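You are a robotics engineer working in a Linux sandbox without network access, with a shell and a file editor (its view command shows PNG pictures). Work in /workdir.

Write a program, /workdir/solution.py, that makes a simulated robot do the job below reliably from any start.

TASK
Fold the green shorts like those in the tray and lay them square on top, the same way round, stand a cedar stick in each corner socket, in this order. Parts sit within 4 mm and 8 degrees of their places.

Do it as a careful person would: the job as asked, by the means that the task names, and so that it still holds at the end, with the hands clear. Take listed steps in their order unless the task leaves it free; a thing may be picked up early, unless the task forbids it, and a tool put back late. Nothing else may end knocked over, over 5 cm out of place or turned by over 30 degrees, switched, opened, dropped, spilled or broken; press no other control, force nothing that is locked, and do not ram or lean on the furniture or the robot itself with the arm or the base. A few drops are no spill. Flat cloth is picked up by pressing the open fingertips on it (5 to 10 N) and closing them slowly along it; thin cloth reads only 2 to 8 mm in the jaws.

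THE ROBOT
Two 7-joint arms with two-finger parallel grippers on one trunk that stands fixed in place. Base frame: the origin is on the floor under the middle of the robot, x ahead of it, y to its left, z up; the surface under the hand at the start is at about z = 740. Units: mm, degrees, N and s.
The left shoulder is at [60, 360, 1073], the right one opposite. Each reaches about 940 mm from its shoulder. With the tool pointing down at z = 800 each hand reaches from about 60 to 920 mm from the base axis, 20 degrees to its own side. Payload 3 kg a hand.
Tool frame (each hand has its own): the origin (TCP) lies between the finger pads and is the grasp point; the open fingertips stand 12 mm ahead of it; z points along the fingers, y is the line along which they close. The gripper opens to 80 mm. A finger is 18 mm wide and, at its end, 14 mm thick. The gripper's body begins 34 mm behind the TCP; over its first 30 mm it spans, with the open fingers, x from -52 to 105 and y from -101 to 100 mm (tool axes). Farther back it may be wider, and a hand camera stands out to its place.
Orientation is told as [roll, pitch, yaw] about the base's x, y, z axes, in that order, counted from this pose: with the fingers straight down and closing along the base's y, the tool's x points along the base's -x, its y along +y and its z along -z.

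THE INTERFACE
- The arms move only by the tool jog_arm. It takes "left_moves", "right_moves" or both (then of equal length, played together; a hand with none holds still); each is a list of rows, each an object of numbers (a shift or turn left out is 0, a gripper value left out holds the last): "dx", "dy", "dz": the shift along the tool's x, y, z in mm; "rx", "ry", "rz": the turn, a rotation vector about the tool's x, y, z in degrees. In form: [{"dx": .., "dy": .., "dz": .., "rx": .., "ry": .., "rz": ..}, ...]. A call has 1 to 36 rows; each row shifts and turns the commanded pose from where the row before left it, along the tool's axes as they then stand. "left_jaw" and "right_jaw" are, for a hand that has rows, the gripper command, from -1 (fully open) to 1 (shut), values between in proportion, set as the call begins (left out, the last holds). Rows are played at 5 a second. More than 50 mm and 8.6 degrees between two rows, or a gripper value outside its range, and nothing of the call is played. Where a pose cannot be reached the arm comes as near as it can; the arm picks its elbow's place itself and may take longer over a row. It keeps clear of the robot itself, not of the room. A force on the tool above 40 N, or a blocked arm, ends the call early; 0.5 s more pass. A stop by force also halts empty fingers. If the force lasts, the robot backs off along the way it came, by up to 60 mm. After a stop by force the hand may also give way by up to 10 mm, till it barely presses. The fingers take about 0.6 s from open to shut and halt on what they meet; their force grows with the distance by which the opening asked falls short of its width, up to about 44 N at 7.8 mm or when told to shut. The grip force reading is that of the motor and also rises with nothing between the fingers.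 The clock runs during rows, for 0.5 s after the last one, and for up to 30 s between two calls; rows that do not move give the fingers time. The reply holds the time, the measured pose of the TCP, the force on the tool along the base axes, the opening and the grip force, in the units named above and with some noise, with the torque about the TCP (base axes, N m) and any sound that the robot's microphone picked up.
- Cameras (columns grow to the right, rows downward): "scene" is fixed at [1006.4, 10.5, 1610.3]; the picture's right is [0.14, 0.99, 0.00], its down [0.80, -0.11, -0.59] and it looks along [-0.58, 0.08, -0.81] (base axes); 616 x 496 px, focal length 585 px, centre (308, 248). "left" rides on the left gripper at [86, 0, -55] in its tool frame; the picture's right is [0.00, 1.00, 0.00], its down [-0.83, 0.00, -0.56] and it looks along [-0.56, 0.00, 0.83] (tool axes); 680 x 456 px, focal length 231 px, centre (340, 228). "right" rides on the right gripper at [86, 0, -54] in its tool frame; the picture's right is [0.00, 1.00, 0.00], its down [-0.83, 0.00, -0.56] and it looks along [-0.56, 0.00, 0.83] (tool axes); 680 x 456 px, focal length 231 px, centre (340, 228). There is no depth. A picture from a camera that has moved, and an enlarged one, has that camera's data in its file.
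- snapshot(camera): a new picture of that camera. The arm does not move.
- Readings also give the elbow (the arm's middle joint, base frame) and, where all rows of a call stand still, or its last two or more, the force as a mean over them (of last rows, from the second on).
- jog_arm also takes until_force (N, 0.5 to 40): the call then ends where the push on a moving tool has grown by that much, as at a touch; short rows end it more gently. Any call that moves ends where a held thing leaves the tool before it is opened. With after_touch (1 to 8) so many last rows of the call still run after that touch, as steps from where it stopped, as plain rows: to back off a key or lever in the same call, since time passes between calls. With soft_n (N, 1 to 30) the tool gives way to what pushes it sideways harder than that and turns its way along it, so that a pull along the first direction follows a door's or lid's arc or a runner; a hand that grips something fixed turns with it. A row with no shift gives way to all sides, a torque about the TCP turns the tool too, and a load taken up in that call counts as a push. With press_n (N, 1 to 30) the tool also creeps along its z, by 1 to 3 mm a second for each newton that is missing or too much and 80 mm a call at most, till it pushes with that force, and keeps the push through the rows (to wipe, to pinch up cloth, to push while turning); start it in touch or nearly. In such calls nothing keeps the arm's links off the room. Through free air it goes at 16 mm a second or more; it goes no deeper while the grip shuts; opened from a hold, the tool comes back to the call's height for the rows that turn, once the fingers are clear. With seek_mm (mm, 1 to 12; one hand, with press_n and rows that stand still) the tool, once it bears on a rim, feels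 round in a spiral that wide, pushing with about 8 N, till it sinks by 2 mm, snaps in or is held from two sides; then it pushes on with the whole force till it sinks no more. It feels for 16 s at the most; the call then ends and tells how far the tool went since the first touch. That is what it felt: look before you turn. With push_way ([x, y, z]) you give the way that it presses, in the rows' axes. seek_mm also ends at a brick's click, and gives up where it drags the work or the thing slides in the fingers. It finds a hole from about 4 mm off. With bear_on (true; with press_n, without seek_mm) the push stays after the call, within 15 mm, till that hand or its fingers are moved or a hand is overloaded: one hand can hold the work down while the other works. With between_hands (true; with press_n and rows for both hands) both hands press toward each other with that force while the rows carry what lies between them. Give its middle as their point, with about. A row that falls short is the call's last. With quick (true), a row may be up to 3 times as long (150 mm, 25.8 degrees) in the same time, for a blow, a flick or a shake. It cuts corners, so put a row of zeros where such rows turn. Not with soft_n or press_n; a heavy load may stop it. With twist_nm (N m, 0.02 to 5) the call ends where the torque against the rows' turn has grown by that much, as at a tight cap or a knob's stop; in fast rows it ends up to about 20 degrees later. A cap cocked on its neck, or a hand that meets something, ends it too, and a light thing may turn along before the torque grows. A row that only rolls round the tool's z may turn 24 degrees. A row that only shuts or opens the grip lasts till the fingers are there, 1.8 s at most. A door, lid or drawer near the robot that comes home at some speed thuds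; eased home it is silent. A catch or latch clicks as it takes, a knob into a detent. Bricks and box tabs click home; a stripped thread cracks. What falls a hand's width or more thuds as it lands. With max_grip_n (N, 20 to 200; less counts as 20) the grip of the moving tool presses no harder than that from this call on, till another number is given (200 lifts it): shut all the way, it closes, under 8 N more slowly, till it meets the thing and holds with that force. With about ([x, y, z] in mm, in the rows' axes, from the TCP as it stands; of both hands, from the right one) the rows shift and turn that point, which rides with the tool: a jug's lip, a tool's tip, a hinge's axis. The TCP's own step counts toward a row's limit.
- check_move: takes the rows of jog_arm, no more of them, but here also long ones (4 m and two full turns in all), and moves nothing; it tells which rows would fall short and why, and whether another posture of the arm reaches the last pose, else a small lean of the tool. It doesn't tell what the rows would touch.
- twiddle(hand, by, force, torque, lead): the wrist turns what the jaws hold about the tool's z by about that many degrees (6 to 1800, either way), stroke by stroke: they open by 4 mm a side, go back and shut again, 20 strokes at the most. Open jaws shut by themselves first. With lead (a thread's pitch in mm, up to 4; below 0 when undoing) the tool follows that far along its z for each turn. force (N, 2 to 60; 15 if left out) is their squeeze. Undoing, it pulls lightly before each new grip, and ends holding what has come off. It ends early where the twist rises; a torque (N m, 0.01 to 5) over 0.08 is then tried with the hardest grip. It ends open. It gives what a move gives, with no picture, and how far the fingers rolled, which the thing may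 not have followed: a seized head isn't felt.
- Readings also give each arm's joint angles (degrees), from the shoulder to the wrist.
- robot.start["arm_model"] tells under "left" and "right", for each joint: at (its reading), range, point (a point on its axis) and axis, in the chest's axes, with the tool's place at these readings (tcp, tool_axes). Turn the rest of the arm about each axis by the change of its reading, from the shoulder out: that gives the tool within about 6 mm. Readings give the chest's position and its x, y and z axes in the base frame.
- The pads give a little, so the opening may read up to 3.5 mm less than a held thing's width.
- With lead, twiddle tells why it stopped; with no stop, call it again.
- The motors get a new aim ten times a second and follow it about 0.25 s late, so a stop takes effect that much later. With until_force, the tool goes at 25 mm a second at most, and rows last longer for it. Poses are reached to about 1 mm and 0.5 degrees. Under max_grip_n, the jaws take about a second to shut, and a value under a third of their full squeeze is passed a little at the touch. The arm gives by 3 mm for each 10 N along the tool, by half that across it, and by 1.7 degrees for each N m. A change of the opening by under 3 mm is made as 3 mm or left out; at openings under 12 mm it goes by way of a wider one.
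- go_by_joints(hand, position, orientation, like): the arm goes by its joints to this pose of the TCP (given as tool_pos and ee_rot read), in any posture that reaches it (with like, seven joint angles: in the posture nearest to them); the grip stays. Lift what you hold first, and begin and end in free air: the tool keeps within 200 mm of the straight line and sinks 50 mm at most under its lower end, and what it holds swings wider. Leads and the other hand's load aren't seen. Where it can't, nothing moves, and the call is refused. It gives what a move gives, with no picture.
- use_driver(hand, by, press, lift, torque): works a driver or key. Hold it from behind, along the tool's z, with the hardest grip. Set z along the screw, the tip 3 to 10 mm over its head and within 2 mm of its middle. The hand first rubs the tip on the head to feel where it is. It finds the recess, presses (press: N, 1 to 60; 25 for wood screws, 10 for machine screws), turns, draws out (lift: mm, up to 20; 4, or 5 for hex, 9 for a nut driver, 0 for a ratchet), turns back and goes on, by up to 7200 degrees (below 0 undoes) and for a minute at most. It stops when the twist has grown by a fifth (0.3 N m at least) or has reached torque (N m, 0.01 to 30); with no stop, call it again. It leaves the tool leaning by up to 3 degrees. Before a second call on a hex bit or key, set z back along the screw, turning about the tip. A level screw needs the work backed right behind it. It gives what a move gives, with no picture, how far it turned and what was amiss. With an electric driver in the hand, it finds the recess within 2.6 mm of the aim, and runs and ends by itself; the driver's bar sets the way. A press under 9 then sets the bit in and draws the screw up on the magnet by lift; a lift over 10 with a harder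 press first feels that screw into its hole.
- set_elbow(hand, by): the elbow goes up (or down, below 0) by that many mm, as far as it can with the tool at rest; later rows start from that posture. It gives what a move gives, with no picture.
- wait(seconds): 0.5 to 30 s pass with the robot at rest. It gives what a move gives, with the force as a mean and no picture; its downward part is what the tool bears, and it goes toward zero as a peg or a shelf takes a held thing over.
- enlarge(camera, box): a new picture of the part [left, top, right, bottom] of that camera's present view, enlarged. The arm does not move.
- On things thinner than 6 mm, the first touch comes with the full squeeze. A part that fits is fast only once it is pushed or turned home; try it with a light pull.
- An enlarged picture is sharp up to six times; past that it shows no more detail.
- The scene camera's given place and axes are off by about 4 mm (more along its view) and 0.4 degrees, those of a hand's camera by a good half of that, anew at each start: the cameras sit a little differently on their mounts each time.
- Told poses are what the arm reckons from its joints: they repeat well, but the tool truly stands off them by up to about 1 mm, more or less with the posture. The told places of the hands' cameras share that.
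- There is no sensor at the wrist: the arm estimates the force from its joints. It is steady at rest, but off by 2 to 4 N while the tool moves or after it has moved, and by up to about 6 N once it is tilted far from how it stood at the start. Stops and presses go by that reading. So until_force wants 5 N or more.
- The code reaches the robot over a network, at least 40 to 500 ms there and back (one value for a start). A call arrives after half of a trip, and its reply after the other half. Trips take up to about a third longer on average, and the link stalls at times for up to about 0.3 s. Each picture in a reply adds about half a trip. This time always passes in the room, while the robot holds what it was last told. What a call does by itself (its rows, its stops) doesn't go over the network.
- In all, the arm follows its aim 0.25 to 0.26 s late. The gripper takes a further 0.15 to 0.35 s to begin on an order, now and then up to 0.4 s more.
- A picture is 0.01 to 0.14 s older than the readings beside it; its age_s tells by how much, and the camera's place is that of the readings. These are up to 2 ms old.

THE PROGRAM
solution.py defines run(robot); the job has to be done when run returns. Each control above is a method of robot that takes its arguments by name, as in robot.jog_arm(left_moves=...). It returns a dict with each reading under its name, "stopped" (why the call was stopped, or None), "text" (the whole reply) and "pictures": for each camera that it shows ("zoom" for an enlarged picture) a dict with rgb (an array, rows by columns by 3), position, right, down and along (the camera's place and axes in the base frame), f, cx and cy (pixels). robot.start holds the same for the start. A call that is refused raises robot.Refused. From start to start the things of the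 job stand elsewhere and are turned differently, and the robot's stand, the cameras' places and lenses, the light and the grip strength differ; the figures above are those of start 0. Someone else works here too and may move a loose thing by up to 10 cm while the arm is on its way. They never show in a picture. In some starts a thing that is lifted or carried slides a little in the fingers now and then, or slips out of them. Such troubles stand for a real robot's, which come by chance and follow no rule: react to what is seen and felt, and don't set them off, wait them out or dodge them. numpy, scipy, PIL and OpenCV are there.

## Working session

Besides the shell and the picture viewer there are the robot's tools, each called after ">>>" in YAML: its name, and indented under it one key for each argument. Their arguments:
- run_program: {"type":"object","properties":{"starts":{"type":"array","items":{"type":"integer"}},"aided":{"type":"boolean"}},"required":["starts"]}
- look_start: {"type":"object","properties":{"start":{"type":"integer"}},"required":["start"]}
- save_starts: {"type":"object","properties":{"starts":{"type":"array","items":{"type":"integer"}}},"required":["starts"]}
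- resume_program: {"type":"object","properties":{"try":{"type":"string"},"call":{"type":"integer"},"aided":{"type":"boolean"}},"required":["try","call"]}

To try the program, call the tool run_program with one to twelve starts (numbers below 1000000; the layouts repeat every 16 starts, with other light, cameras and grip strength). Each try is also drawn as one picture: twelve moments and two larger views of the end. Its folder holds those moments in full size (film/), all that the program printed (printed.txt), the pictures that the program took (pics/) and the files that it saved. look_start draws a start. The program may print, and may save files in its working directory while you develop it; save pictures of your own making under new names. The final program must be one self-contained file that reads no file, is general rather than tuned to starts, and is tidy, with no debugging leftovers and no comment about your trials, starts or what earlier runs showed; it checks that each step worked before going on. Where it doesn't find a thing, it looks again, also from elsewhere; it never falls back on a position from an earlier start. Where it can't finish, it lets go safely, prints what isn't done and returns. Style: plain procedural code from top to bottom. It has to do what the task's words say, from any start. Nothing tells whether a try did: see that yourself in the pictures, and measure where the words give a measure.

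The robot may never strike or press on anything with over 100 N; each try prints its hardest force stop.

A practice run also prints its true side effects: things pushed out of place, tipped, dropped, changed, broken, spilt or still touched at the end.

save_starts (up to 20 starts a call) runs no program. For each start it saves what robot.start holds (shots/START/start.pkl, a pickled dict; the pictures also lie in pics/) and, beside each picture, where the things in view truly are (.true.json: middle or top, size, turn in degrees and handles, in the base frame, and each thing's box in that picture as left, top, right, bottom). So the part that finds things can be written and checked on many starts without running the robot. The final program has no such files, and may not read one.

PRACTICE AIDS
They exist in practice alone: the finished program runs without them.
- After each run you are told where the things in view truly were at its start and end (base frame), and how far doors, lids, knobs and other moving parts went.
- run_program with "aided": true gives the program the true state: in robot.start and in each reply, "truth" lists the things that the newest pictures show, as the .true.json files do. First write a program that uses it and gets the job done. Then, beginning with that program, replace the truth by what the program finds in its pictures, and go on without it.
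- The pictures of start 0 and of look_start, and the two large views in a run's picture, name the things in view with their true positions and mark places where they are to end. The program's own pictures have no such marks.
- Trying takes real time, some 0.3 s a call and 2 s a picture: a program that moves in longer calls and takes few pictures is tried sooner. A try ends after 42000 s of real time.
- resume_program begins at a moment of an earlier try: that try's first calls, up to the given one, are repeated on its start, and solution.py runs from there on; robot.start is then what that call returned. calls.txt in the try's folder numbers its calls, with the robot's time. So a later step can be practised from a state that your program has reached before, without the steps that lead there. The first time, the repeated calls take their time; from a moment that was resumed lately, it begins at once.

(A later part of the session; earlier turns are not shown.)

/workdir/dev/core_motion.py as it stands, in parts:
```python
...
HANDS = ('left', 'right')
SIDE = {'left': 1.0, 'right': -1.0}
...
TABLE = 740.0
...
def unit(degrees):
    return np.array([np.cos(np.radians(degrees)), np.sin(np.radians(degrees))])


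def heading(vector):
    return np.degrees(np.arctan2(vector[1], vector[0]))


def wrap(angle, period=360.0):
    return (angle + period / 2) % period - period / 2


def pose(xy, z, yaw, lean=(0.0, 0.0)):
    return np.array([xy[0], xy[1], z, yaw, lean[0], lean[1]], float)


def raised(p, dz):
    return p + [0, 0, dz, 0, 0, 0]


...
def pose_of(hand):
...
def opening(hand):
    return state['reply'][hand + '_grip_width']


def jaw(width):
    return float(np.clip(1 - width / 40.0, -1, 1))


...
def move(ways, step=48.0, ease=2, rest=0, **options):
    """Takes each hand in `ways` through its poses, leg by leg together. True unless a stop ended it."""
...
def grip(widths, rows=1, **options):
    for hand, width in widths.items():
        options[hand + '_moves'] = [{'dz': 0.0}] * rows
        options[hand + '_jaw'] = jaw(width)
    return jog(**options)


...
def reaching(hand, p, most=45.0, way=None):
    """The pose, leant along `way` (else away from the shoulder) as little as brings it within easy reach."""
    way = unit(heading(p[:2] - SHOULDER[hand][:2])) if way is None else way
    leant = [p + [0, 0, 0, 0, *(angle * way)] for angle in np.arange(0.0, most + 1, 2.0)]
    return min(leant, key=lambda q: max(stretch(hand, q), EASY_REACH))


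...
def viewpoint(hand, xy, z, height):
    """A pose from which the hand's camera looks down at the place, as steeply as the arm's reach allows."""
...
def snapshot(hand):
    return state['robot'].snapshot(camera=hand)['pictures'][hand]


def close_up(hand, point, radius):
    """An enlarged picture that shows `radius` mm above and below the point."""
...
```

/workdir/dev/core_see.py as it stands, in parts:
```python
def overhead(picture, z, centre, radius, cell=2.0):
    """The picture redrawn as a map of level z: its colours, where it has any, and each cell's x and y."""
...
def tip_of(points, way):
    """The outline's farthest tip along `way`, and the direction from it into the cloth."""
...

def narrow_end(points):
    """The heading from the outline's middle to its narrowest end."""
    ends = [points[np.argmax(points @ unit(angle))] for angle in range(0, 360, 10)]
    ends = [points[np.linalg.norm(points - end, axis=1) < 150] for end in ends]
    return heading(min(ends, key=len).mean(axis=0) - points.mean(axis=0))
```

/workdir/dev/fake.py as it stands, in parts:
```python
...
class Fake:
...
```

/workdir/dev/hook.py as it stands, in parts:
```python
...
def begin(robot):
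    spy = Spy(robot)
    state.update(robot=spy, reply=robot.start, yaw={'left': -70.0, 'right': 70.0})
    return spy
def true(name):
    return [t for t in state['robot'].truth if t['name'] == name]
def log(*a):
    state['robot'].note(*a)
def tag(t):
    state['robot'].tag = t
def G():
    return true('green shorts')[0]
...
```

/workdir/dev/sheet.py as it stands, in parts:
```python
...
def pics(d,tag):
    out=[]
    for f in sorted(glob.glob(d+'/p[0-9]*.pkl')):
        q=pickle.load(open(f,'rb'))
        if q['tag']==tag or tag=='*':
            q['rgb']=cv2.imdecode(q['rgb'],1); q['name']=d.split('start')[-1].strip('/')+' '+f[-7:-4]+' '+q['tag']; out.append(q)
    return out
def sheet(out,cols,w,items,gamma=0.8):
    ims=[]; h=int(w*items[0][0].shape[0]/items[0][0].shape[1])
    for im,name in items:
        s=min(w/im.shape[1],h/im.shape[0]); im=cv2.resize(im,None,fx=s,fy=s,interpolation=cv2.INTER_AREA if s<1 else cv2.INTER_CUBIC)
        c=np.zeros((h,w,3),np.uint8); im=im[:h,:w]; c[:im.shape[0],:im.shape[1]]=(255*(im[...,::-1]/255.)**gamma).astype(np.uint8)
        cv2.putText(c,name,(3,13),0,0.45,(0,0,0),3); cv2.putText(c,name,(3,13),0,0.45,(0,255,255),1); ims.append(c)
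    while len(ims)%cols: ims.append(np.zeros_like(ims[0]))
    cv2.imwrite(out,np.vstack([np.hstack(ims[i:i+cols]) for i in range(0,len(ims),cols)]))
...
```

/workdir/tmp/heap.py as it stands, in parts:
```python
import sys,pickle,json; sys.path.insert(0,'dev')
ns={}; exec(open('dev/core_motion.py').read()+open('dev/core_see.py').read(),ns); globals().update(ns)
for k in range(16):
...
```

```bash
cd /workdir && python3 - <<'E'
s=open('dev/core_see.py').read()
open('dev/core_see.py','w').write(s[:s.index('def narrow_end')])
E
cat > dev/e9.py <<'E'
class Failed(Exception): pass
def both(*pairs, **kw):
    return move({h: [p[h] for p in pairs] for h in pairs[0]}, **kw)
def need(ok, what):
    if not ok: raise Failed(what)
def pinch(ps, width, name):
    need(move({h: [raised(p, 100), p] for h, p in ps.items()}, ease=3, **{h + '_jaw': jaw(width) for h in ps}), name + ' approach')
    log(name, 'aim', *[p[:4] for p in ps.values()])
    grip({h: width for h in ps}, rows=4, press_n=7)
    grip({h: 0 for h in ps}, rows=5, press_n=7, max_grip_n=100)
    tag(name); [snapshot(h) for h in ps]
    move({h: [raised(pose_of(h), 40)] for h in ps}, step=25)
    need(all(opening(h) > 1 for h in ps), name + ' missed')
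def top(hand, xy, name, height=420, others={}):
    move({hand: [raised(pose_of(hand), max(0, 880 - pose_of(hand)[2])), viewpoint(hand, np.array(xy), TABLE, height)], **others}, ease=3)
    tag(name); return cloth_in(snapshot(hand), xy)
def at_tip(hand, points, way, near, depth=22):
    tip, inward = tip_of(points, way)
    yaw = near + wrap(heading(inward) - near)
    return reaching(hand, pose(tip + depth * inward, 757, yaw), 24)
def trail(start, way, length, laid, yaw):
    marks = [(0, length + 25), (35, length - 35), (110, length - 65), (laid + 70, length - laid + 15)]
    return [reaching('left', pose(start + way * a, TABLE + h, yaw), 50) for a, h in marks]
def pair(x, y, half, z, yaw, most=80, lean=0):
    return {h: reaching(h, pose((x, y + SIDE[h] * half), z, yaw[h], (lean, 0)), most) for h in HANDS}
def run(robot):
    spy = begin(robot)
    try: work(robot)
    except Failed as e: print('FAILED', e); tag('failed'); snapshot('scene')
def work(robot):
    T0 = np.array(true('storage tray')[0]['centre'][:2]); B = np.array(true('folded blue shorts')[0]['centre'][:2]); xe = T0[0] - 320
    T = np.array([665, max(-240.0, T0[1] - 130)]) if T0[0] > 650 else T0
    shifted = np.any(T != T0); B = B + T - T0
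    sticks = {tuple(t['centre']): t for t in true('cedar stick')}.values(); spots = [(max(T0[0] - 270, 450) + 70 * i, T0[1] - 345) for i in (3, 2, 1, 0)]
    xy = np.array(G()['centre'][:2]); phi = heading(np.array(G()['neck'][:2]) - xy)
    move({'left': [pose((420, 560), 1050, 0)]})
    for t in sorted(sticks, key=lambda t: t['centre'][1]):
        c = np.array(t['centre'])
        if c[1] - T[1] > 90 or shifted:
            p = pose(c, 787, wrap(t['yaw'], 90)); move({'right': [raised(p, 90), p]}, right_jaw=jaw(55)); grip({'right': 0})
            q = pose(spots.pop(0), 788, 0); move({'right': [raised(p, 75), raised(q, 75), q]}, ease=3); grip({'right': 55}); move({'right': [raised(pose_of('right'), 70)]})
    rest = pose((450, T[1] - 60), 1020, 60)
    P = top('left', xy, 'heap', others={'right': [rest, rest]}); xy = P.mean(axis=0); yaw = phi - 58
    move({'left': [pose(xy, 870, yaw), pose(xy, 772, yaw)]}, left_jaw=jaw(70)); grip({'left': 0})
    S = np.array([max(xe + 125, 450), T[1] + 310]); S1 = np.array([S[0], T0[1] + 400 if shifted and T0[1] > T[1] else T[1] + 430]); path = trail(S1, unit(70), 400, 290, 0)
    need(move({'left': [pose(xy, 1130, 0), path[0]]}, ease=4) and move({'left': path[1:]}, step=40, ease=3), 'lay1'); grip({'left': 60})
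    if shifted:
        ps = {h: pose(T0 + [-197.5, 110 * SIDE[h]], 772, -90 * SIDE[h]) for h in HANDS}
        move({h: [raised(pose_of(h), 80), raised(p, 110), p] for h, p in ps.items()}, left_jaw=jaw(36), right_jaw=jaw(36)); grip({'left': 0, 'right': 0})
        move({h: [p + [*(T - T0), 0, 0, 0, 0]] for h, p in ps.items()}, step=20, ease=3); grip({'left': 36, 'right': 36})
        move({'left': [raised(pose_of('left'), 120)], 'right': [raised(pose_of('right'), 120)]})
    P = top('left', S1 + unit(70) * 90, 'lay1', 380, {'right': [rest, rest]})
    p = at_tip('left', P, -unit(70), 20); pinch({'left': p}, 64, 'h1')
    way = unit(65); path = trail(S, way, 680, 260, -20); axis = unit(p[3])
    need(move({'left': [pose(p[:2] + axis * 60, 1000, p[3]), reaching('left', pose(p[:2] + axis * 100, 1400, -20), 50), path[0]]}, ease=5, rest=2) and move({'left': path[1:]}, step=40, ease=3), 'lay2')
    P = top('right', S + way * 50, 'lay2', 330)
    p = at_tip('right', P, -way, 70); pinch({'right': p}, 64, 'h2')
    yc = T[1] + 512; x0 = max(xe + 70, 400); out = {'left': -90, 'right': 90}; x1 = min(x0 + 390, 825)
    hems = lambda x, z: pair(x, yc - 20, 270, z, out)
    need(both({'left': pose_of('left') + [-40, 0, 60, -20, 0, 0], 'right': raised(p, 200)}, hems(x0 + 40, 1290), hems(x0 - 15, 1235), ease=4, rest=3), 'stretch')
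    tag('stretched'); snapshot('scene')
    need(both(hems(x0 + 25, 1160), hems(x0 + 110, 1120), hems(x1, 1210 - (x1 - x0)), step=35, ease=3), 'layH')
    grip({'left': 70, 'right': 70})
    aside = lambda: {'right': [raised(pose_of('right'), 130), pose((430, T[1] + 50), 1000, 90)]}
    P = top('left', (x0 + 90, yc - 20), 'flatH', 450, aside())
    ps = {h: at_tip(h, P, unit(180 - 25 * SIDE[h]), 0) for h in HANDS}
    for h in HANDS: ps[h][3] = -45 * SIDE[h]
    pinch(ps, 64, 'waist')
    xb = np.clip(xe + 35, 325, 410); diag = {'left': -45, 'right': 45}
    waist = lambda x, z, y=yc, most=80: pair(x, y, 172, z, diag, most, 15)
    need(both(waist(x0 + 150, 1100, yc - 40), waist(xb + 400, 1260, yc - 70), waist(xb + 455, 1225, yc - 80), ease=4, rest=3), 'hangW')
    tag('waisthang'); snapshot('scene')
    need(both(waist(xb + 425, 1150, yc - 70), waist(xb + 350, 1105, yc - 50), waist(xb + 60, 830, yc, 10), waist(xb, 764, yc, 0), step=35, ease=3), 'layW')
    held = {h: pose_of(h)[:2] for h in HANDS}
    grip({'left': 60, 'right': 60})
    P = top('left', (xb + 220, yc), 'flatW', 480, aside())
    ps = {}
    for h in HANDS:
        ring = P[(np.abs(np.linalg.norm(P - held[h], axis=1) - 268) < 2) & (P[:, 0] > held[h][0])]
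        edge = ring[np.argmax(SIDE[h] * ring[:, 1])]
        ps[h] = reaching(h, pose(edge - [0, 16 * SIDE[h]], 757, 90), 16)
    pinch(ps, 44, 'seams')
    xf = max(xe + 85, 380); half = 254; inward = {'left': 90, 'right': 90}
    seams = lambda x, z, most=60: pair(x, yc, half, z, inward, most, 12)
    need(both({h: raised(p, 170) for h, p in ps.items()}, seams(xf + 220, 1070), seams(xf + 300, 1045), ease=4, rest=3), 'hangS')
    tag('crosshang'); snapshot('scene')
    need(both(seams(xf + 280, 990), seams(xf + 225, 940), seams(xf + 160, 890, 10), seams(xf + 55, 805, 0), seams(xf, 760, 0), step=30, ease=3), 'layS')
    grip({'right': 44}); SR = pose_of('right')
    P = top('right', (xf + 100, yc - 150), 'crossed', 380)
    away = pose((430, T[1] - 50), 1000, 60); move({'right': [away]})
    C = np.array([xf, yc, 760.0]); R = half - 6
    arc = [pose(C[:2] + R * np.cos(np.radians(e)) * unit(a), C[2] + R * np.sin(np.radians(e)), a) for a, e in [(88, 15), (70, 40), (35, 58), (0, 62), (-35, 55), (-55, 40), (-72, 20)]]
    need(move({'left': arc + [pose(SR[:2], 768, -90, (12, 0))]}, step=30, ease=3), 'flip')
    grip({'left': 44})
    P = top('left', (xf + 80, yc - 130), 'flipped', 380)
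    ps = {'right': at_tip('right', P, unit(-135), 45, 20), 'left': at_tip('left', P[P[:, 0] < xf + 90], unit(140), -45, 20)}
    for h in HANDS: ps[h][3:] = [-45 * SIDE[h], 0, -10 * SIDE[h]]
    pinch(ps, 76, 'corners')
    half = np.linalg.norm(ps['left'][:2] - ps['right'][:2]) / 2 + 2; xp = B[0] - 138 + 14; yp = B[1] + 155 - 14 - half
    def pack(x, z, y=yp, most=70):
        return {h: reaching(h, pose((x, y + SIDE[h] * half), z, diag[h], (10, -10 * SIDE[h])), most, unit(0)) for h in HANDS}
    need(both({h: raised(p, 170) for h, p in ps.items()}, pack(xf + 110, 1110, yc - 200), pack(xp + 200, 1115), pack(xp + 295, 1080), ease=4, rest=4), 'hangP')
    tag('packhang'); snapshot('scene'); snapshot('left'); snapshot('right'); log('held', opening('left'), opening('right'))
    need(both(pack(xp + 275, 1025), pack(xp + 220, 975), pack(xp + 160, 928, most=30), pack(xp + 55, 845, most=10), pack(xp, 803, most=10), step=30, ease=3), 'layP')
    grip({'left': 60, 'right': 60})
    move({h: [raised(pose_of(h), 120)] for h in HANDS}); move({'left': [pose((450, 300), 1050, 0)]})
    top('right', B, 'end', 420); close_up('right', [*B, 790], 230); snapshot('scene')
    H = np.array(G()['own_corners']); print('rel', (H - [*B, 778]).astype(int).tolist(), (np.array(G()['neck']) - [*B, 778]).astype(int).tolist(), G()['top_z'])
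E
cat dev/core_motion.py dev/core_see.py dev/hook.py dev/e9.py > solution.py
cat > tmp/f9.py <<'E'
import sys,os; sys.path.insert(0,'/workdir/dev'); os.makedirs('/workdir/tmp/fk',exist_ok=True); os.chdir('/workdir/tmp/fk')
from fake import Fake
import cv2
src=open('/workdir/solution.py').read()
for k in map(int,sys.argv[1:]):
    ns={}; exec(src,ns); np=ns['np']; r=Fake(k); print('start',k)
    T0=np.array([t for t in r.start['truth'] if t['name']=='storage tray'][0]['centre'][:2]); g=[t for t in r.start['truth'] if t['name']=='green shorts'][0]
    def poly(pts):
        m=np.zeros((1000,1000),np.uint8); cv2.fillPoly(m,[(np.array(pts)/2+[0,400]).astype(np.int32)],1); j,i=np.nonzero(m); return np.c_[i*2.,j*2.-800]
    def cloth_in(pic,c,**k):
        t=ns['state']['robot'].tag; c=np.array(c,float); u=ns['unit']
        if t=='heap': return poly([c+[100,0],c+[0,100],c-[100,0],c-[0,100]])
        if t in('lay1','lay2'): return poly([c-u(70)*90,c+u(20)*150,c+u(120)*150])
        if t=='flatH': return poly([c+[-90,185],c+[-90,-185],c+[300,-300],c+[300,300]])
        if t=='flatW': return poly([c+[-235,185],c+[-235,-185],c+[220,-300],c+[220,300]])
        if t=='flipped': return poly([c+[-95,130],c+[-95,-140],c+[80,-190],c+[180,130]])
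        return poly([c+[100,0],c+[0,100],c-[100,0],c-[0,100]])
    ns['cloth_in']=cloth_in; ns['G']=lambda:g
    old=ns['tag']; ns['tag']=lambda t:(old(t),print(' .',t,end=''))
    ns['run'](r); print(r.r['clock'])
E
python3 tmp/f9.py 9 11 15 0 6 12 3 7 | cut -c1-260
```

```text
start 9
 . heap . lay1 . h1 . lay2 . h2 . stretched . flatH . waist . waisthang   SHORT left (3, 0) [325. 534. 764.] [ 117.  -23. -161.  171.   -9.  -23.  -82.]
   SHORT left (3, 0) [325. 534. 764.] [ 117.  -23. -161.  171.   -9.  -23.  -82.]
   SHORT left (9, 0) [ 604.  362. 1137.] [ 54.  25. -67.  90.  17. 102. -14.]
 . flatW . seams . crosshang . crossed . flipped . corners . packhang . endrel [[-33, 364, -37], [-48, 504, -37], [-73, 473, -5], [-55, 436, -28]] [-51, 543, -27] 818.0
166.8
start 11
 . heap . lay1 . h1 . lay2 . h2 . stretched . flatH . waist . waisthang . flatW . seams . crosshang . crossed . flipped . corners . packhang . endrel [[25, 465, -37], [-21, 598, -37], [-39, 562, -5], [-13, 530, -28]] [-33, 635, -27] 818.0
177.4
start 15
 . heap . lay1 . h1 . lay2 . h2 . stretched . flatH . waist . waisthang . flatW . seams . crosshang . crossed . flipped . corners . packhang . endrel [[-81, 359, -37], [-56, 498, -37], [-88, 475, -5], [-81, 435, -28]] [-48, 536, -27] 818.0
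178.2
start 0
 . heap . lay1 . h1 . lay2 . h2 . stretched . flatH . waist . waisthang . flatW . seams . crosshang . crossed . flipped . corners . packhang . endrel [[9, 453, -37], [-21, 591, -37], [-43, 557, -5], [-21, 522, -28]] [-29, 629, -27] 818.0
211.2
start 6
 . heap . lay1 . h1 . lay2 . h2 . stretched . flatH . waist . waisthang . flatW . seams . crosshang . crossed . flipped . corners . packhang . endrel [[73, 335, -37], [137, 461, -37], [99, 449, -5], [94, 408, -28]] [155, 495, -27] 818.0
210.2
start 12
 . heap . lay1 . h1 . lay2 . h2 . stretched . flatH . waist . waisthang . flatW . seams . crosshang . crossed . flipped . corners . packhang . endrel [[33, 458, -37], [58, 597, -37], [26, 574, -5], [33, 534, -28]] [66, 635, -27] 818.0
209.6
start 3
 . heap . lay1 . h1 . lay2 . h2 . stretched . flatH . waist . waisthang . flatW . seams . crosshang . crossed . flipped . corners . packhang . endrel [[31, 303, -37], [74, 437, -37], [39, 419, -5], [40, 378, -28]] [87, 474, -27] 818.0
211.8
start 7
 . heap . lay1 . h1 . lay2 . h2 . stretched . flatH . waist . waisthang . flatW . seams . crosshang . crossed . flipped . corners . packhang . endrel [[70, 500, -37], [28, 634, -37], [10, 599, -5], [35, 566, -28]] [18, 672, -27] 818.0
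211.0
```

```bash
cd /workdir && sed -i 's/np.clip(xe + 35, 325, 410)/np.clip(xe + 35, 365, 410)/' dev/e9.py && cat dev/core_motion.py dev/core_see.py dev/hook.py dev/e9.py > solution.py && python3 tmp/f9.py 9 11 15 10 | sed 's/endrel.*//' | cut -c1-200
```

```text
start 9
 . heap . lay1 . h1 . lay2 . h2 . stretched . flatH . waist . waisthang . flatW . seams . crosshang . crossed . flipped . corners . packhang . 
167.0
start 11
 . heap . lay1 . h1 . lay2 . h2 . stretched . flatH . waist . waisthang . flatW . seams . crosshang . crossed . flipped . corners . packhang . 
177.6
start 15
 . heap . lay1 . h1 . lay2 . h2 . stretched . flatH . waist . waisthang . flatW . seams . crosshang . crossed . flipped . corners . packhang . 
178.4
start 10
 . heap . lay1 . h1 . lay2 . h2 . stretched . flatH . waist . waisthang . flatW . seams . crosshang . crossed . flipped . corners . packhang . 
168.0
```

>>> run_program:
  starts: [9,11,10,15,4,0,2,6,12,25,26,31]
  aided: true

```text
start 9: the program ran to its end; ended at 197 s after 82 calls; force stops 0; side effects: none; picture: runs/012_start9/film.png
truly, at the start (base frame, mm): green shorts middle [463.0, 287.0, 765.0], its own corners (two of the hem, then the upper outer ends) [[503.0, 216.0, 741.0], [488.0, 356.0, 741.0], [463.0, 325.0, 773.0], [481.0, 288.0, 750.0]], the middle of its top edge [485.0, 395.0, 751.0], 25% lying open; cedar stick middle [282.0, -164.0, 771.0], turned -129.0 degrees; cedar stick middle [252.0, -71.0, 771.0], turned -87.0 degrees; cedar stick middle [262.0, 116.0, 771.0], turned -14.0 degrees; cedar stick middle [236.0, -267.0, 771.0], turned 46.0 degrees; folded blue shorts middle [536.0, -148.0, 770.0], turned -89.0 degrees; folded beige shorts middle [520.0, -159.0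, 754.0], turned -91.0 degrees; storage tray middle [535.0, -150.0, 758.0], turned -90.0 degrees
truly, at the end (base frame, mm): green shorts middle [567.0, -173.0, 788.0], its own corners (two of the hem, then the upper outer ends) [[400.0, -16.0, 784.0], [447.0, -408.0, 765.0], [650.0, -196.0, 779.0], [692.0, -8.0, 798.0]], the middle of its top edge [532.0, -89.0, 781.0], 34% lying open; cedar stick middle [282.0, -164.0, 771.0], turned -129.0 degrees; cedar stick middle [252.0, -71.0, 771.0], turned -87.0 degrees; cedar stick middle [662.0, -494.0, 771.0], turned 0.0 degrees; cedar stick middle [236.0, -267.0, 771.0], turned 46.0 degrees; folded blue shorts middle [536.0, -148.0, 770.0], turned -89.0 degrees; folded beige shorts middle [520.0, -159.0, 754.0], turned -91.0 degrees; storage tray middle [535.0, -150.0, 758.0], turned -90.0 degrees
rel [[-136, 132, 6], [-89, -260, -13], [114, -48, 1], [156, 140, 20]] [-4, 59, 3] 835.0

start 11: the program ran to its end; ended at 91 s after 35 calls; force stops 0; side effects: wk shorts is still touched; picture: runs/012_start11/film.png
truly, at the start (base frame, mm): green shorts middle [556.0, 377.0, 765.0], its own corners (two of the hem, then the upper outer ends) [[611.0, 317.0, 741.0], [565.0, 450.0, 741.0], [547.0, 414.0, 773.0], [573.0, 382.0, 750.0]], the middle of its top edge [553.0, 487.0, 751.0], 25% lying open; cedar stick middle [308.0, -240.0, 771.0], turned 68.0 degrees; cedar stick middle [409.0, 78.0, 771.0], turned -10.0 degrees; cedar stick middle [332.0, -163.0, 771.0], turned -84.0 degrees; cedar stick middle [301.0, -25.0, 771.0], turned 142.0 degrees; folded blue shorts middle [586.0, -148.0, 770.0], turned -89.0 degrees; folded beige shorts middle [570.0, -159.0, 754.0], turned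 -91.0 degrees; storage tray middle [585.0, -150.0, 758.0], turned -90.0 degrees
truly, at the end (base frame, mm): green shorts middle [609.0, 441.0, 923.0], its own corners (two of the hem, then the upper outer ends) [[563.0, 465.0, 1134.0], [556.0, 471.0, 1164.0], [488.0, 445.0, 748.0], [524.0, 382.0, 766.0]], the middle of its top edge [637.0, 324.0, 741.0], 13% lying open; cedar stick middle [308.0, -240.0, 771.0], turned 68.0 degrees; cedar stick middle [332.0, -163.0, 771.0], turned -84.0 degrees; cedar stick middle [660.0, -494.0, 771.0], turned 180.0 degrees
FAILED h2 missed

start 10: the program ran to its end; ended at 183 s after 82 calls; force stops 0; side effects: none; picture: runs/012_start10/film.png
truly, at the start (base frame, mm): green shorts middle [623.0, 313.0, 765.0], its own corners (two of the hem, then the upper outer ends) [[670.0, 246.0, 741.0], [641.0, 384.0, 741.0], [619.0, 351.0, 773.0], [641.0, 316.0, 750.0]], the middle of its top edge [634.0, 423.0, 751.0], 25% lying open; cedar stick middle [354.0, -73.0, 771.0], turned 155.0 degrees; cedar stick middle [398.0, -181.0, 771.0], turned 17.0 degrees; cedar stick middle [371.0, -325.0, 771.0], turned 37.0 degrees; cedar stick middle [383.0, -127.0, 771.0], turned -107.0 degrees; folded blue shorts middle [636.0, -198.0, 770.0], turned -89.0 degrees; folded beige shorts middle [620.0, -209.0, 754.0], turned -91.0 degrees; storage tray middle [635.0, -200.0, 758.0], turned -90.0 degrees
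truly, at the end (base frame, mm): green shorts middle [613.0, -168.0, 792.0], its own corners (two of the hem, then the upper outer ends) [[635.0, -235.0, 788.0], [640.0, -369.0, 779.0], [712.0, -165.0, 779.0], [722.0, -157.0, 846.0]], the middle of its top edge [646.0, -29.0, 782.0], 30% lying open; cedar stick middle [661.0, -546.0, 771.0], turned 180.0 degrees; cedar stick middle [398.0, -181.0, 771.0], turned 17.0 degrees; cedar stick middle [371.0, -325.0, 771.0], turned 37.0 degrees; cedar stick middle [383.0, -127.0, 771.0], turned -107.0 degrees; folded blue shorts middle [636.0, -198.0, 770.0], turned -89.0 degrees; folded beige shorts middle [620.0, -209.0, 754.0], turned -91.0 degrees; storage tray middle [635.0, -200.0, 758.0], turned -90.0 degrees
rel [[-1, -37, 10], [4, -171, 1], [76, 33, 1], [86, 41, 68]] [10, 169, 4] 847.0

start 15: the program ran to its end; ended at 90 s after 35 calls; force stops 0; side effects: wk shorts is still touched; picture: runs/012_start15/film.png
truly, at the start (base frame, mm): green shorts middle [537.0, 290.0, 765.0], its own corners (two of the hem, then the upper outer ends) [[555.0, 211.0, 741.0], [580.0, 350.0, 741.0], [548.0, 327.0, 773.0], [555.0, 287.0, 750.0]], the middle of its top edge [588.0, 388.0, 751.0], 25% lying open; cedar stick middle [353.0, 115.0, 771.0], turned -119.0 degrees; cedar stick middle [356.0, 29.0, 771.0], turned 131.0 degrees; cedar stick middle [338.0, -95.0, 771.0], turned 128.0 degrees; cedar stick middle [396.0, -305.0, 771.0], turned 8.0 degrees; folded blue shorts middle [636.0, -148.0, 770.0], turned -89.0 degrees; folded beige shorts middle [620.0, -159.0, 754.0], turned -91.0 degrees; storage tray middle [635.0, -150.0, 758.0], turned -90.0 degrees
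truly, at the end (base frame, mm): green shorts middle [608.0, 435.0, 923.0], its own corners (two of the hem, then the upper outer ends) [[569.0, 475.0, 1139.0], [569.0, 457.0, 1182.0], [545.0, 462.0, 742.0], [523.0, 369.0, 761.0]], the middle of its top edge [627.0, 318.0, 741.0], 14% lying open; cedar stick middle [591.0, -495.0, 771.0], turned -90.0 degrees; cedar stick middle [661.0, -494.0, 771.0], turned 90.0 degrees; cedar stick middle [338.0, -95.0, 771.0], turned 128.0 degrees; cedar stick middle [396.0, -305.0, 771.0], turned 8.0 degrees
FAILED h2 missed

start 4: the program ran to its end; ended at 124 s after 51 calls; force stops 0; side effects: wk shorts is still touched; picture: runs/012_start4/film.png
truly, at the start (base frame, mm): green shorts middle [672.0, 314.0, 765.0], its own corners (two of the hem, then the upper outer ends) [[681.0, 233.0, 741.0], [721.0, 369.0, 741.0], [686.0, 349.0, 773.0], [689.0, 308.0, 750.0]], the middle of its top edge [733.0, 405.0, 751.0], 25% lying open; cedar stick middle [413.0, -273.0, 771.0], turned 174.0 degrees; cedar stick middle [450.0, 24.0, 771.0], turned -94.0 degrees; cedar stick middle [431.0, -187.0, 771.0], turned -157.0 degrees; cedar stick middle [403.0, -97.0, 771.0], turned 63.0 degrees; folded blue shorts middle [686.0, -198.0, 770.0], turned -89.0 degrees; folded beige shorts middle [670.0, -209.0, 754.0], turned -91.0 degrees; storage tray middle [685.0, -200.0, 758.0], turned -90.0 degrees
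truly, at the end (base frame, mm): green shorts middle [461.0, 391.0, 1036.0], its own corners (two of the hem, then the upper outer ends) [[447.0, 559.0, 1257.0], [472.0, 553.0, 1264.0], [440.0, 343.0, 843.0], [366.0, 269.0, 884.0]], the middle of its top edge [469.0, 194.0, 855.0], 19% lying open; cedar stick middle [659.0, -545.0, 771.0], turned -180.0 degrees; cedar stick middle [450.0, -546.0, 771.0], turned -90.0 degrees; cedar stick middle [589.0, -545.0, 771.0], turned 180.0 degrees; cedar stick middle [523.0, -545.0, 771.0], turned 90.0 degrees
FAILED stretch

start 0: the program ran to its end; ended at 151 s after 65 calls; force stops 0; side effects: wk store was pushed out of place; wk shorts is still touched; picture: runs/012_start0/film.png
truly, at the start (base frame, mm): green shorts middle [628.0, 281.0, 765.0], its own corners (two of the hem, then the upper outer ends) [[675.0, 215.0, 741.0], [645.0, 353.0, 741.0], [623.0, 319.0, 773.0], [645.0, 284.0, 750.0]], the middle of its top edge [637.0, 391.0, 751.0], 25% lying open; cedar stick middle [456.0, -48.0, 771.0], turned -107.0 degrees; cedar stick middle [465.0, -102.0, 771.0], turned -147.0 degrees; cedar stick middle [451.0, 175.0, 771.0], turned 14.0 degrees; cedar stick middle [491.0, -277.0, 771.0], turned 28.0 degrees; folded blue shorts middle [736.0, -148.0, 770.0], turned -89.0 degrees; folded beige shorts middle [720.0, -159.0, 754.0], turned -91.0 degrees; storage tray middle [735.0, -150.0, 758.0], turned -90.0 degrees
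truly, at the end (base frame, mm): green shorts middle [851.0, 366.0, 860.0], its own corners (two of the hem, then the upper outer ends) [[820.0, 450.0, 741.0], [849.0, 165.0, 754.0], [744.0, 317.0, 818.0], [801.0, 404.0, 1120.0]], the middle of its top edge [783.0, 359.0, 1006.0], 18% lying open
FAILED layW

start 2: the program ran to its end; ended at 104 s after 42 calls; force stops 0; side effects: wk store was pushed out of place; picture: runs/012_start2/film.png
truly, at the start (base frame, mm): green shorts middle [731.0, 193.0, 765.0], its own corners (two of the hem, then the upper outer ends) [[780.0, 128.0, 741.0], [746.0, 266.0, 741.0], [726.0, 231.0, 773.0], [749.0, 197.0, 750.0]], the middle of its top edge [738.0, 303.0, 751.0], 25% lying open; cedar stick middle [549.0, 1.0, 771.0], turned 148.0 degrees; cedar stick middle [494.0, 10.0, 771.0], turned -130.0 degrees; cedar stick middle [478.0, -338.0, 771.0], turned -103.0 degrees; cedar stick middle [458.0, -260.0, 771.0], turned 73.0 degrees; folded blue shorts middle [736.0, -248.0, 770.0], turned -89.0 degrees; folded beige shorts middle [720.0, -259.0, 754.0], turned -91.0 degrees; storage tray middle [735.0, -250.0, 758.0], turned -90.0 degrees
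truly, at the end (base frame, mm): green shorts middle [604.0, 313.0, 765.0], its own corners (two of the hem, then the upper outer ends) [[542.0, 444.0, 747.0], [621.0, 459.0, 752.0], [573.0, 399.0, 741.0], [550.0, 268.0, 742.0]], the middle of its top edge [626.0, 250.0, 741.0], 22% lying open; cedar stick middle [539.0, -596.0, 771.0], turned -180.0 degrees; cedar stick middle [674.0, -595.0, 771.0], turned -90.0 degrees; cedar stick middle [605.0, -595.0, 771.0], turned 90.0 degrees; folded blue shorts middle [666.0, -236.0, 770.0], turned -89.0 degrees; folded beige shorts middle [650.0, -247.0, 754.0], turned -90.0 degrees; storage tray middle [665.0, -238.0, 758.0], turned -90.0 degrees
FAILED lay2

start 6: the program ran to its end; ended at 182 s after 77 calls; force stops 1, the hardest at 40 N; side effects: wk store was pushed out of place; wk shorts is still touched; picture: runs/012_start6/film.png
truly, at the start (base frame, mm): green shorts middle [744.0, 178.0, 765.0], its own corners (two of the hem, then the upper outer ends) [[739.0, 97.0, 741.0], [803.0, 223.0, 741.0], [765.0, 211.0, 773.0], [760.0, 170.0, 750.0]], the middle of its top edge [821.0, 257.0, 751.0], 25% lying open; cedar stick middle [514.0, -158.0, 771.0], turned -68.0 degrees; cedar stick middle [526.0, -476.0, 771.0], turned -129.0 degrees; cedar stick middle [543.0, -237.0, 771.0], turned 85.0 degrees; cedar stick middle [542.0, -392.0, 771.0], turned 163.0 degrees; folded blue shorts middle [786.0, -298.0, 770.0], turned -89.0 degrees; folded beige shorts middle [770.0, -309.0, 754.0], turned -91.0 degrees; storage tray middle [785.0, -300.0, 758.0], turned -90.0 degrees
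truly, at the end (base frame, mm): green shorts middle [814.0, 338.0, 833.0], its own corners (two of the hem, then the upper outer ends) [[850.0, 570.0, 742.0], [805.0, 365.0, 744.0], [789.0, 63.0, 901.0], [757.0, 243.0, 763.0]], the middle of its top edge [787.0, 155.0, 893.0], 22% lying open; cedar stick middle [518.0, -646.0, 771.0], turned -90.0 degrees; cedar stick middle [725.0, -645.0, 771.0], turned -90.0 degrees; cedar stick middle [586.0, -646.0, 771.0], turned 90.0 degrees; cedar stick middle [656.0, -645.0, 771.0], turned -180.0 degrees; folded blue shorts middle [666.0, -238.0, 770.0], turned -89.0 degrees; folded beige shorts middle [650.0, -249.0, 754.0], turned -90.0 degrees; storage tray middle [665.0, -240.0, 758.0], turned -90.0 degrees
FAILED layS

start 12: the program ran to its end; ended at 227 s after 102 calls; force stops 0; side effects: wk cedar0 on the floor; wk store was pushed out of place; picture: runs/012_start12/film.png
truly, at the start (base frame, mm): green shorts middle [681.0, 309.0, 765.0], its own corners (two of the hem, then the upper outer ends) [[699.0, 230.0, 741.0], [724.0, 369.0, 741.0], [692.0, 346.0, 773.0], [699.0, 306.0, 750.0]], the middle of its top edge [732.0, 407.0, 751.0], 25% lying open; cedar stick middle [536.0, -179.0, 771.0], turned -34.0 degrees; cedar stick middle [495.0, -247.0, 771.0], turned 117.0 degrees; cedar stick middle [534.0, -57.0, 771.0], turned 56.0 degrees; cedar stick middle [490.0, 107.0, 771.0], turned 56.0 degrees; folded blue shorts middle [786.0, -98.0, 770.0], turned -89.0 degrees; folded beige shorts middle [770.0, -109.0, 754.0], turned -91.0 degrees; storage tray middle [785.0, -100.0, 758.0], turned -90.0 degrees
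truly, at the end (base frame, mm): green shorts middle [644.0, -195.0, 793.0], its own corners (two of the hem, then the upper outer ends) [[618.0, -214.0, 789.0], [674.0, -343.0, 793.0], [817.0, -192.0, 776.0], [788.0, -232.0, 808.0]], the middle of its top edge [777.0, -51.0, 796.0], 30% lying open; cedar stick middle [177.0, -327.0, 14.0], turned -96.0 degrees; cedar stick middle [726.0, -446.0, 771.0], turned 90.0 degrees; cedar stick middle [585.0, -446.0, 771.0], turned 90.0 degrees; cedar stick middle [514.0, -446.0, 771.0], turned 90.0 degrees; folded blue shorts middle [665.0, -228.0, 770.0], turned -89.0 degrees; folded beige shorts middle [650.0, -238.0, 754.0], turned -90.0 degrees; storage tray middle [664.0, -229.0, 758.0], turned -90.0 degrees
rel [[-48, 14, 11], [8, -115, 15], [151, 36, -2], [122, -4, 30]] [111, 177, 18] 829.0

start 25: the program ran to its end; ended at 72 s after 30 calls; force stops 0; side effects: wk shorts is still touched; picture: runs/012_start25/film.png
truly, at the start (base frame, mm): green shorts middle [463.0, 287.0, 765.0], its own corners (two of the hem, then the upper outer ends) [[503.0, 216.0, 741.0], [488.0, 356.0, 741.0], [463.0, 325.0, 773.0], [481.0, 288.0, 750.0]], the middle of its top edge [485.0, 395.0, 751.0], 25% lying open; cedar stick middle [282.0, -164.0, 771.0], turned -129.0 degrees; cedar stick middle [252.0, -71.0, 771.0], turned -87.0 degrees; cedar stick middle [262.0, 116.0, 771.0], turned -14.0 degrees; cedar stick middle [236.0, -267.0, 771.0], turned 46.0 degrees; folded blue shorts middle [536.0, -148.0, 770.0], turned -89.0 degrees; folded beige shorts middle [520.0, -159.0, 754.0], turned -91.0 degrees; storage tray middle [535.0, -150.0, 758.0], turned -90.0 degrees
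truly, at the end (base frame, mm): green shorts middle [607.0, 447.0, 926.0], its own corners (two of the hem, then the upper outer ends) [[573.0, 452.0, 1139.0], [558.0, 462.0, 1169.0], [480.0, 416.0, 760.0], [540.0, 358.0, 752.0]], the middle of its top edge [654.0, 359.0, 741.0], 13% lying open; cedar stick middle [282.0, -164.0, 771.0], turned -129.0 degrees; cedar stick middle [252.0, -71.0, 771.0], turned -87.0 degrees; cedar stick middle [236.0, -267.0, 771.0], turned 46.0 degrees
FAILED h2 missed

start 26: the program ran to its end; ended at 178 s after 82 calls; force stops 0; side effects: none; picture: runs/012_start26/film.png
truly, at the start (base frame, mm): green shorts middle [623.0, 313.0, 765.0], its own corners (two of the hem, then the upper outer ends) [[670.0, 246.0, 741.0], [641.0, 384.0, 741.0], [619.0, 351.0, 773.0], [641.0, 316.0, 750.0]], the middle of its top edge [634.0, 423.0, 751.0], 25% lying open; cedar stick middle [354.0, -73.0, 771.0], turned 155.0 degrees; cedar stick middle [398.0, -181.0, 771.0], turned 17.0 degrees; cedar stick middle [371.0, -325.0, 771.0], turned 37.0 degrees; cedar stick middle [383.0, -127.0, 771.0], turned -107.0 degrees; folded blue shorts middle [636.0, -198.0, 770.0], turned -89.0 degrees; folded beige shorts middle [620.0, -209.0, 754.0], turned -91.0 degrees; storage tray middle [635.0, -200.0, 758.0], turned -90.0 degrees
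truly, at the end (base frame, mm): green shorts middle [599.0, -152.0, 794.0], its own corners (two of the hem, then the upper outer ends) [[719.0, -336.0, 789.0], [580.0, -258.0, 783.0], [779.0, -82.0, 767.0], [546.0, -153.0, 787.0]], the middle of its top edge [692.0, -111.0, 786.0], 31% lying open; cedar stick middle [661.0, -546.0, 771.0], turned 180.0 degrees; cedar stick middle [398.0, -181.0, 771.0], turned 17.0 degrees; cedar stick middle [371.0, -325.0, 771.0], turned 37.0 degrees; cedar stick middle [383.0, -127.0, 771.0], turned -107.0 degrees; folded blue shorts middle [636.0, -198.0, 770.0], turned -89.0 degrees; folded beige shorts middle [620.0, -209.0, 754.0], turned -91.0 degrees; storage tray middle [635.0, -200.0, 758.0], turned -90.0 degrees
rel [[83, -138, 11], [-56, -60, 5], [143, 116, -11], [-90, 45, 9]] [56, 87, 8] 840.0

start 31: the program ran to its end; ended at 130 s after 48 calls; force stops 0; side effects: wk shorts is still touched; picture: runs/012_start31/film.png
truly, at the start (base frame, mm): green shorts middle [537.0, 290.0, 765.0], its own corners (two of the hem, then the upper outer ends) [[555.0, 211.0, 741.0], [580.0, 350.0, 741.0], [548.0, 327.0, 773.0], [555.0, 287.0, 750.0]], the middle of its top edge [588.0, 388.0, 751.0], 25% lying open; cedar stick middle [353.0, 115.0, 771.0], turned -119.0 degrees; cedar stick middle [356.0, 29.0, 771.0], turned 131.0 degrees; cedar stick middle [338.0, -95.0, 771.0], turned 128.0 degrees; cedar stick middle [396.0, -305.0, 771.0], turned 8.0 degrees; folded blue shorts middle [636.0, -148.0, 770.0], turned -89.0 degrees; folded beige shorts middle [620.0, -159.0, 754.0], turned -91.0 degrees; storage tray middle [635.0, -150.0, 758.0], turned -90.0 degrees
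truly, at the end (base frame, mm): green shorts middle [600.0, 217.0, 832.0], its own corners (two of the hem, then the upper outer ends) [[650.0, 513.0, 769.0], [663.0, 90.0, 760.0], [529.0, 123.0, 1069.0], [535.0, 108.0, 762.0]], the middle of its top edge [552.0, 122.0, 933.0], 24% lying open; folded blue shorts middle [636.0, -148.0, 770.0], turned -89.0 degrees; folded beige shorts middle [620.0, -159.0, 754.0], turned -91.0 degrees
FAILED hangW
```

```bash
cd /workdir && grep -h "STOP\|!!" runs/012_start*/log.txt | sed 's/|.*\(STOP\|!!\)/ \1/' | cut -c1-210; cat > dev/plans.py <<'E'
# usage: plans.py out cols px radius tag[:i],.. rundirs : overhead views round the cloth, true corners marked (H red, W blue, N yellow)
import sys; sys.path.insert(0,'/workdir/dev'); from sheet import *
exec(open('/workdir/dev/core_motion.py').read()+open('/workdir/dev/core_see.py').read())
R=float(sys.argv[4]); px=int(sys.argv[3]); items=[]
for d in sys.argv[6:]:
    for t in sys.argv[5].split(','):
        ps=pics(d,t.split(':')[0]); i=int((t+':0').split(':')[1])
        if len(ps)<=i: items.append((np.zeros((px,px,3),np.uint8),'-')); continue
        p=ps[i]; z=785 if t.startswith('end') else 748; P=cloth_in(p,(600,100),700,z); c=(P.min(0)+P.max(0))/2 if len(P) else np.array([600,200.]); cell=2*R/px
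        im=np.ascontiguousarray(overhead(p,z,c,R,cell)[0][:px,:px])
        for g in p['truth'] or []:
            if 'own_corners' in g:
                for q,col in zip(g['own_corners']+[g['neck']],[(255,0,0)]*2+[(0,80,255)]*2+[(255,255,0)]):
                    cv2.circle(im,(int((q[1]-c[1]+R)/cell),int((q[0]-c[0]+R)/cell)),3,col,-1)
        items.append((im,p['name']))
sheet(sys.argv[1],int(sys.argv[2]),px,items)
E
python3 dev/plans.py tmp/s.png 8 230 380 lay1,lay2,flatH,flatW runs/012_start{9,10,12,26,0,6,31,4,11,15,25,2}
```

```text
64 t=150.3 jog_arm {}  !! stopped in row 5 (right hand): the held thing left the tool; the commanded pose is now the measured one
30 t=84.8 jog_arm {'right_jaw': -0.6}  !! right hand out of reach, approached as far as the arm can: row 6 (row 6: the arm is stretched; short by 7.0 mm and 1.0 degrees)
31 t=86.4 jog_arm {'press_n': 7, 'right_jaw': -0.6}  !! right hand out of reach, approached as far as the arm can: row 4 (row 4: the arm is stretched; short by 0.0 mm and 0.0 degrees)
32 t=88.3 jog_arm {'press_n': 7, 'max_grip_n': 100, 'right_jaw': 1.0}  !! right hand out of reach, approached as far as the arm can: row 2 (row 2: the arm is stretched; short by 0.0 mm and 0.0 degrees)
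9 t=17.7 jog_arm {}  !! stopped in row 5 (right hand): the held thing left the tool; the commanded pose is now the measured one
31 t=72.0 jog_arm {}  !! heard: thud
30 t=84.0 jog_arm {'right_jaw': -0.6}  !! right hand out of reach, approached as far as the arm can: row 6 (row 6: the arm is stretched; short by 12.0 mm and 2.0 degrees)
31 t=85.4 jog_arm {'press_n': 7, 'right_jaw': -0.6}  !! right hand out of reach, approached as far as the arm can: row 2 (row 2: the arm is stretched; short by 0.0 mm and 0.0 degrees)
32 t=87.7 jog_arm {'press_n': 7, 'max_grip_n': 100, 'right_jaw': 1.0}  !! right hand out of reach, approached as far as the arm can: row 4 (row 4: the arm is stretched; short by 0.0 mm and 0.0 degrees)
41 t=103.6 jog_arm {}  !! stopped in row 19 (left hand): the held thing left the tool; the commanded pose is now the measured one
25 t=67.8 jog_arm {'right_jaw': -0.6}  !! right hand out of reach, approached as far as the arm can: row 6 (row 6: the arm is stretched; short by 17.0 mm and 2.0 degrees)
26 t=68.8 jog_arm {'press_n': 7, 'right_jaw': -0.6}  !! right hand out of reach, approached as far as the arm can: row 2 (row 2: the arm is stretched; short by 0.0 mm and 0.0 degrees)
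27 t=70.5 jog_arm {'press_n': 7, 'max_grip_n': 100, 'right_jaw': 1.0}  !! right hand out of reach, approached as far as the arm can: row 2 (row 2: the arm is stretched; short by 0.0 mm and 0.0 degrees)
47 t=129.0 jog_arm {}  !! stopped in row 8 (left hand): the held thing left the tool; the commanded pose is now the measured one
50 t=123.9 jog_arm {}  !! stopped in row 16 (right hand): the held thing left the tool; the commanded pose is now the measured one
45 t=112.8 jog_arm {'right_jaw': -0.6}  !! right hand out of reach, approached as far as the arm can: row 9 (row 9: the arm is stretched; short by 8.0 mm and 0.0 degrees)
46 t=113.8 jog_arm {'press_n': 7, 'right_jaw': -0.6}  !! right hand out of reach, approached as far as the arm can: row 1 (row 1: the arm is stretched; short by 0.0 mm and 0.0 degrees)
47 t=119.7 jog_arm {'press_n': 7, 'max_grip_n': 100, 'right_jaw': 1.0}  !! right hand out of reach, approached as far as the arm can: row 2 (row 2: the arm is stretched; short by 0.0 mm and 0.0 degrees)
76 t=182.1 jog_arm {}  STOP stopped in row 7 (left hand): the force on the tool passed its limit at 40 N (th
```

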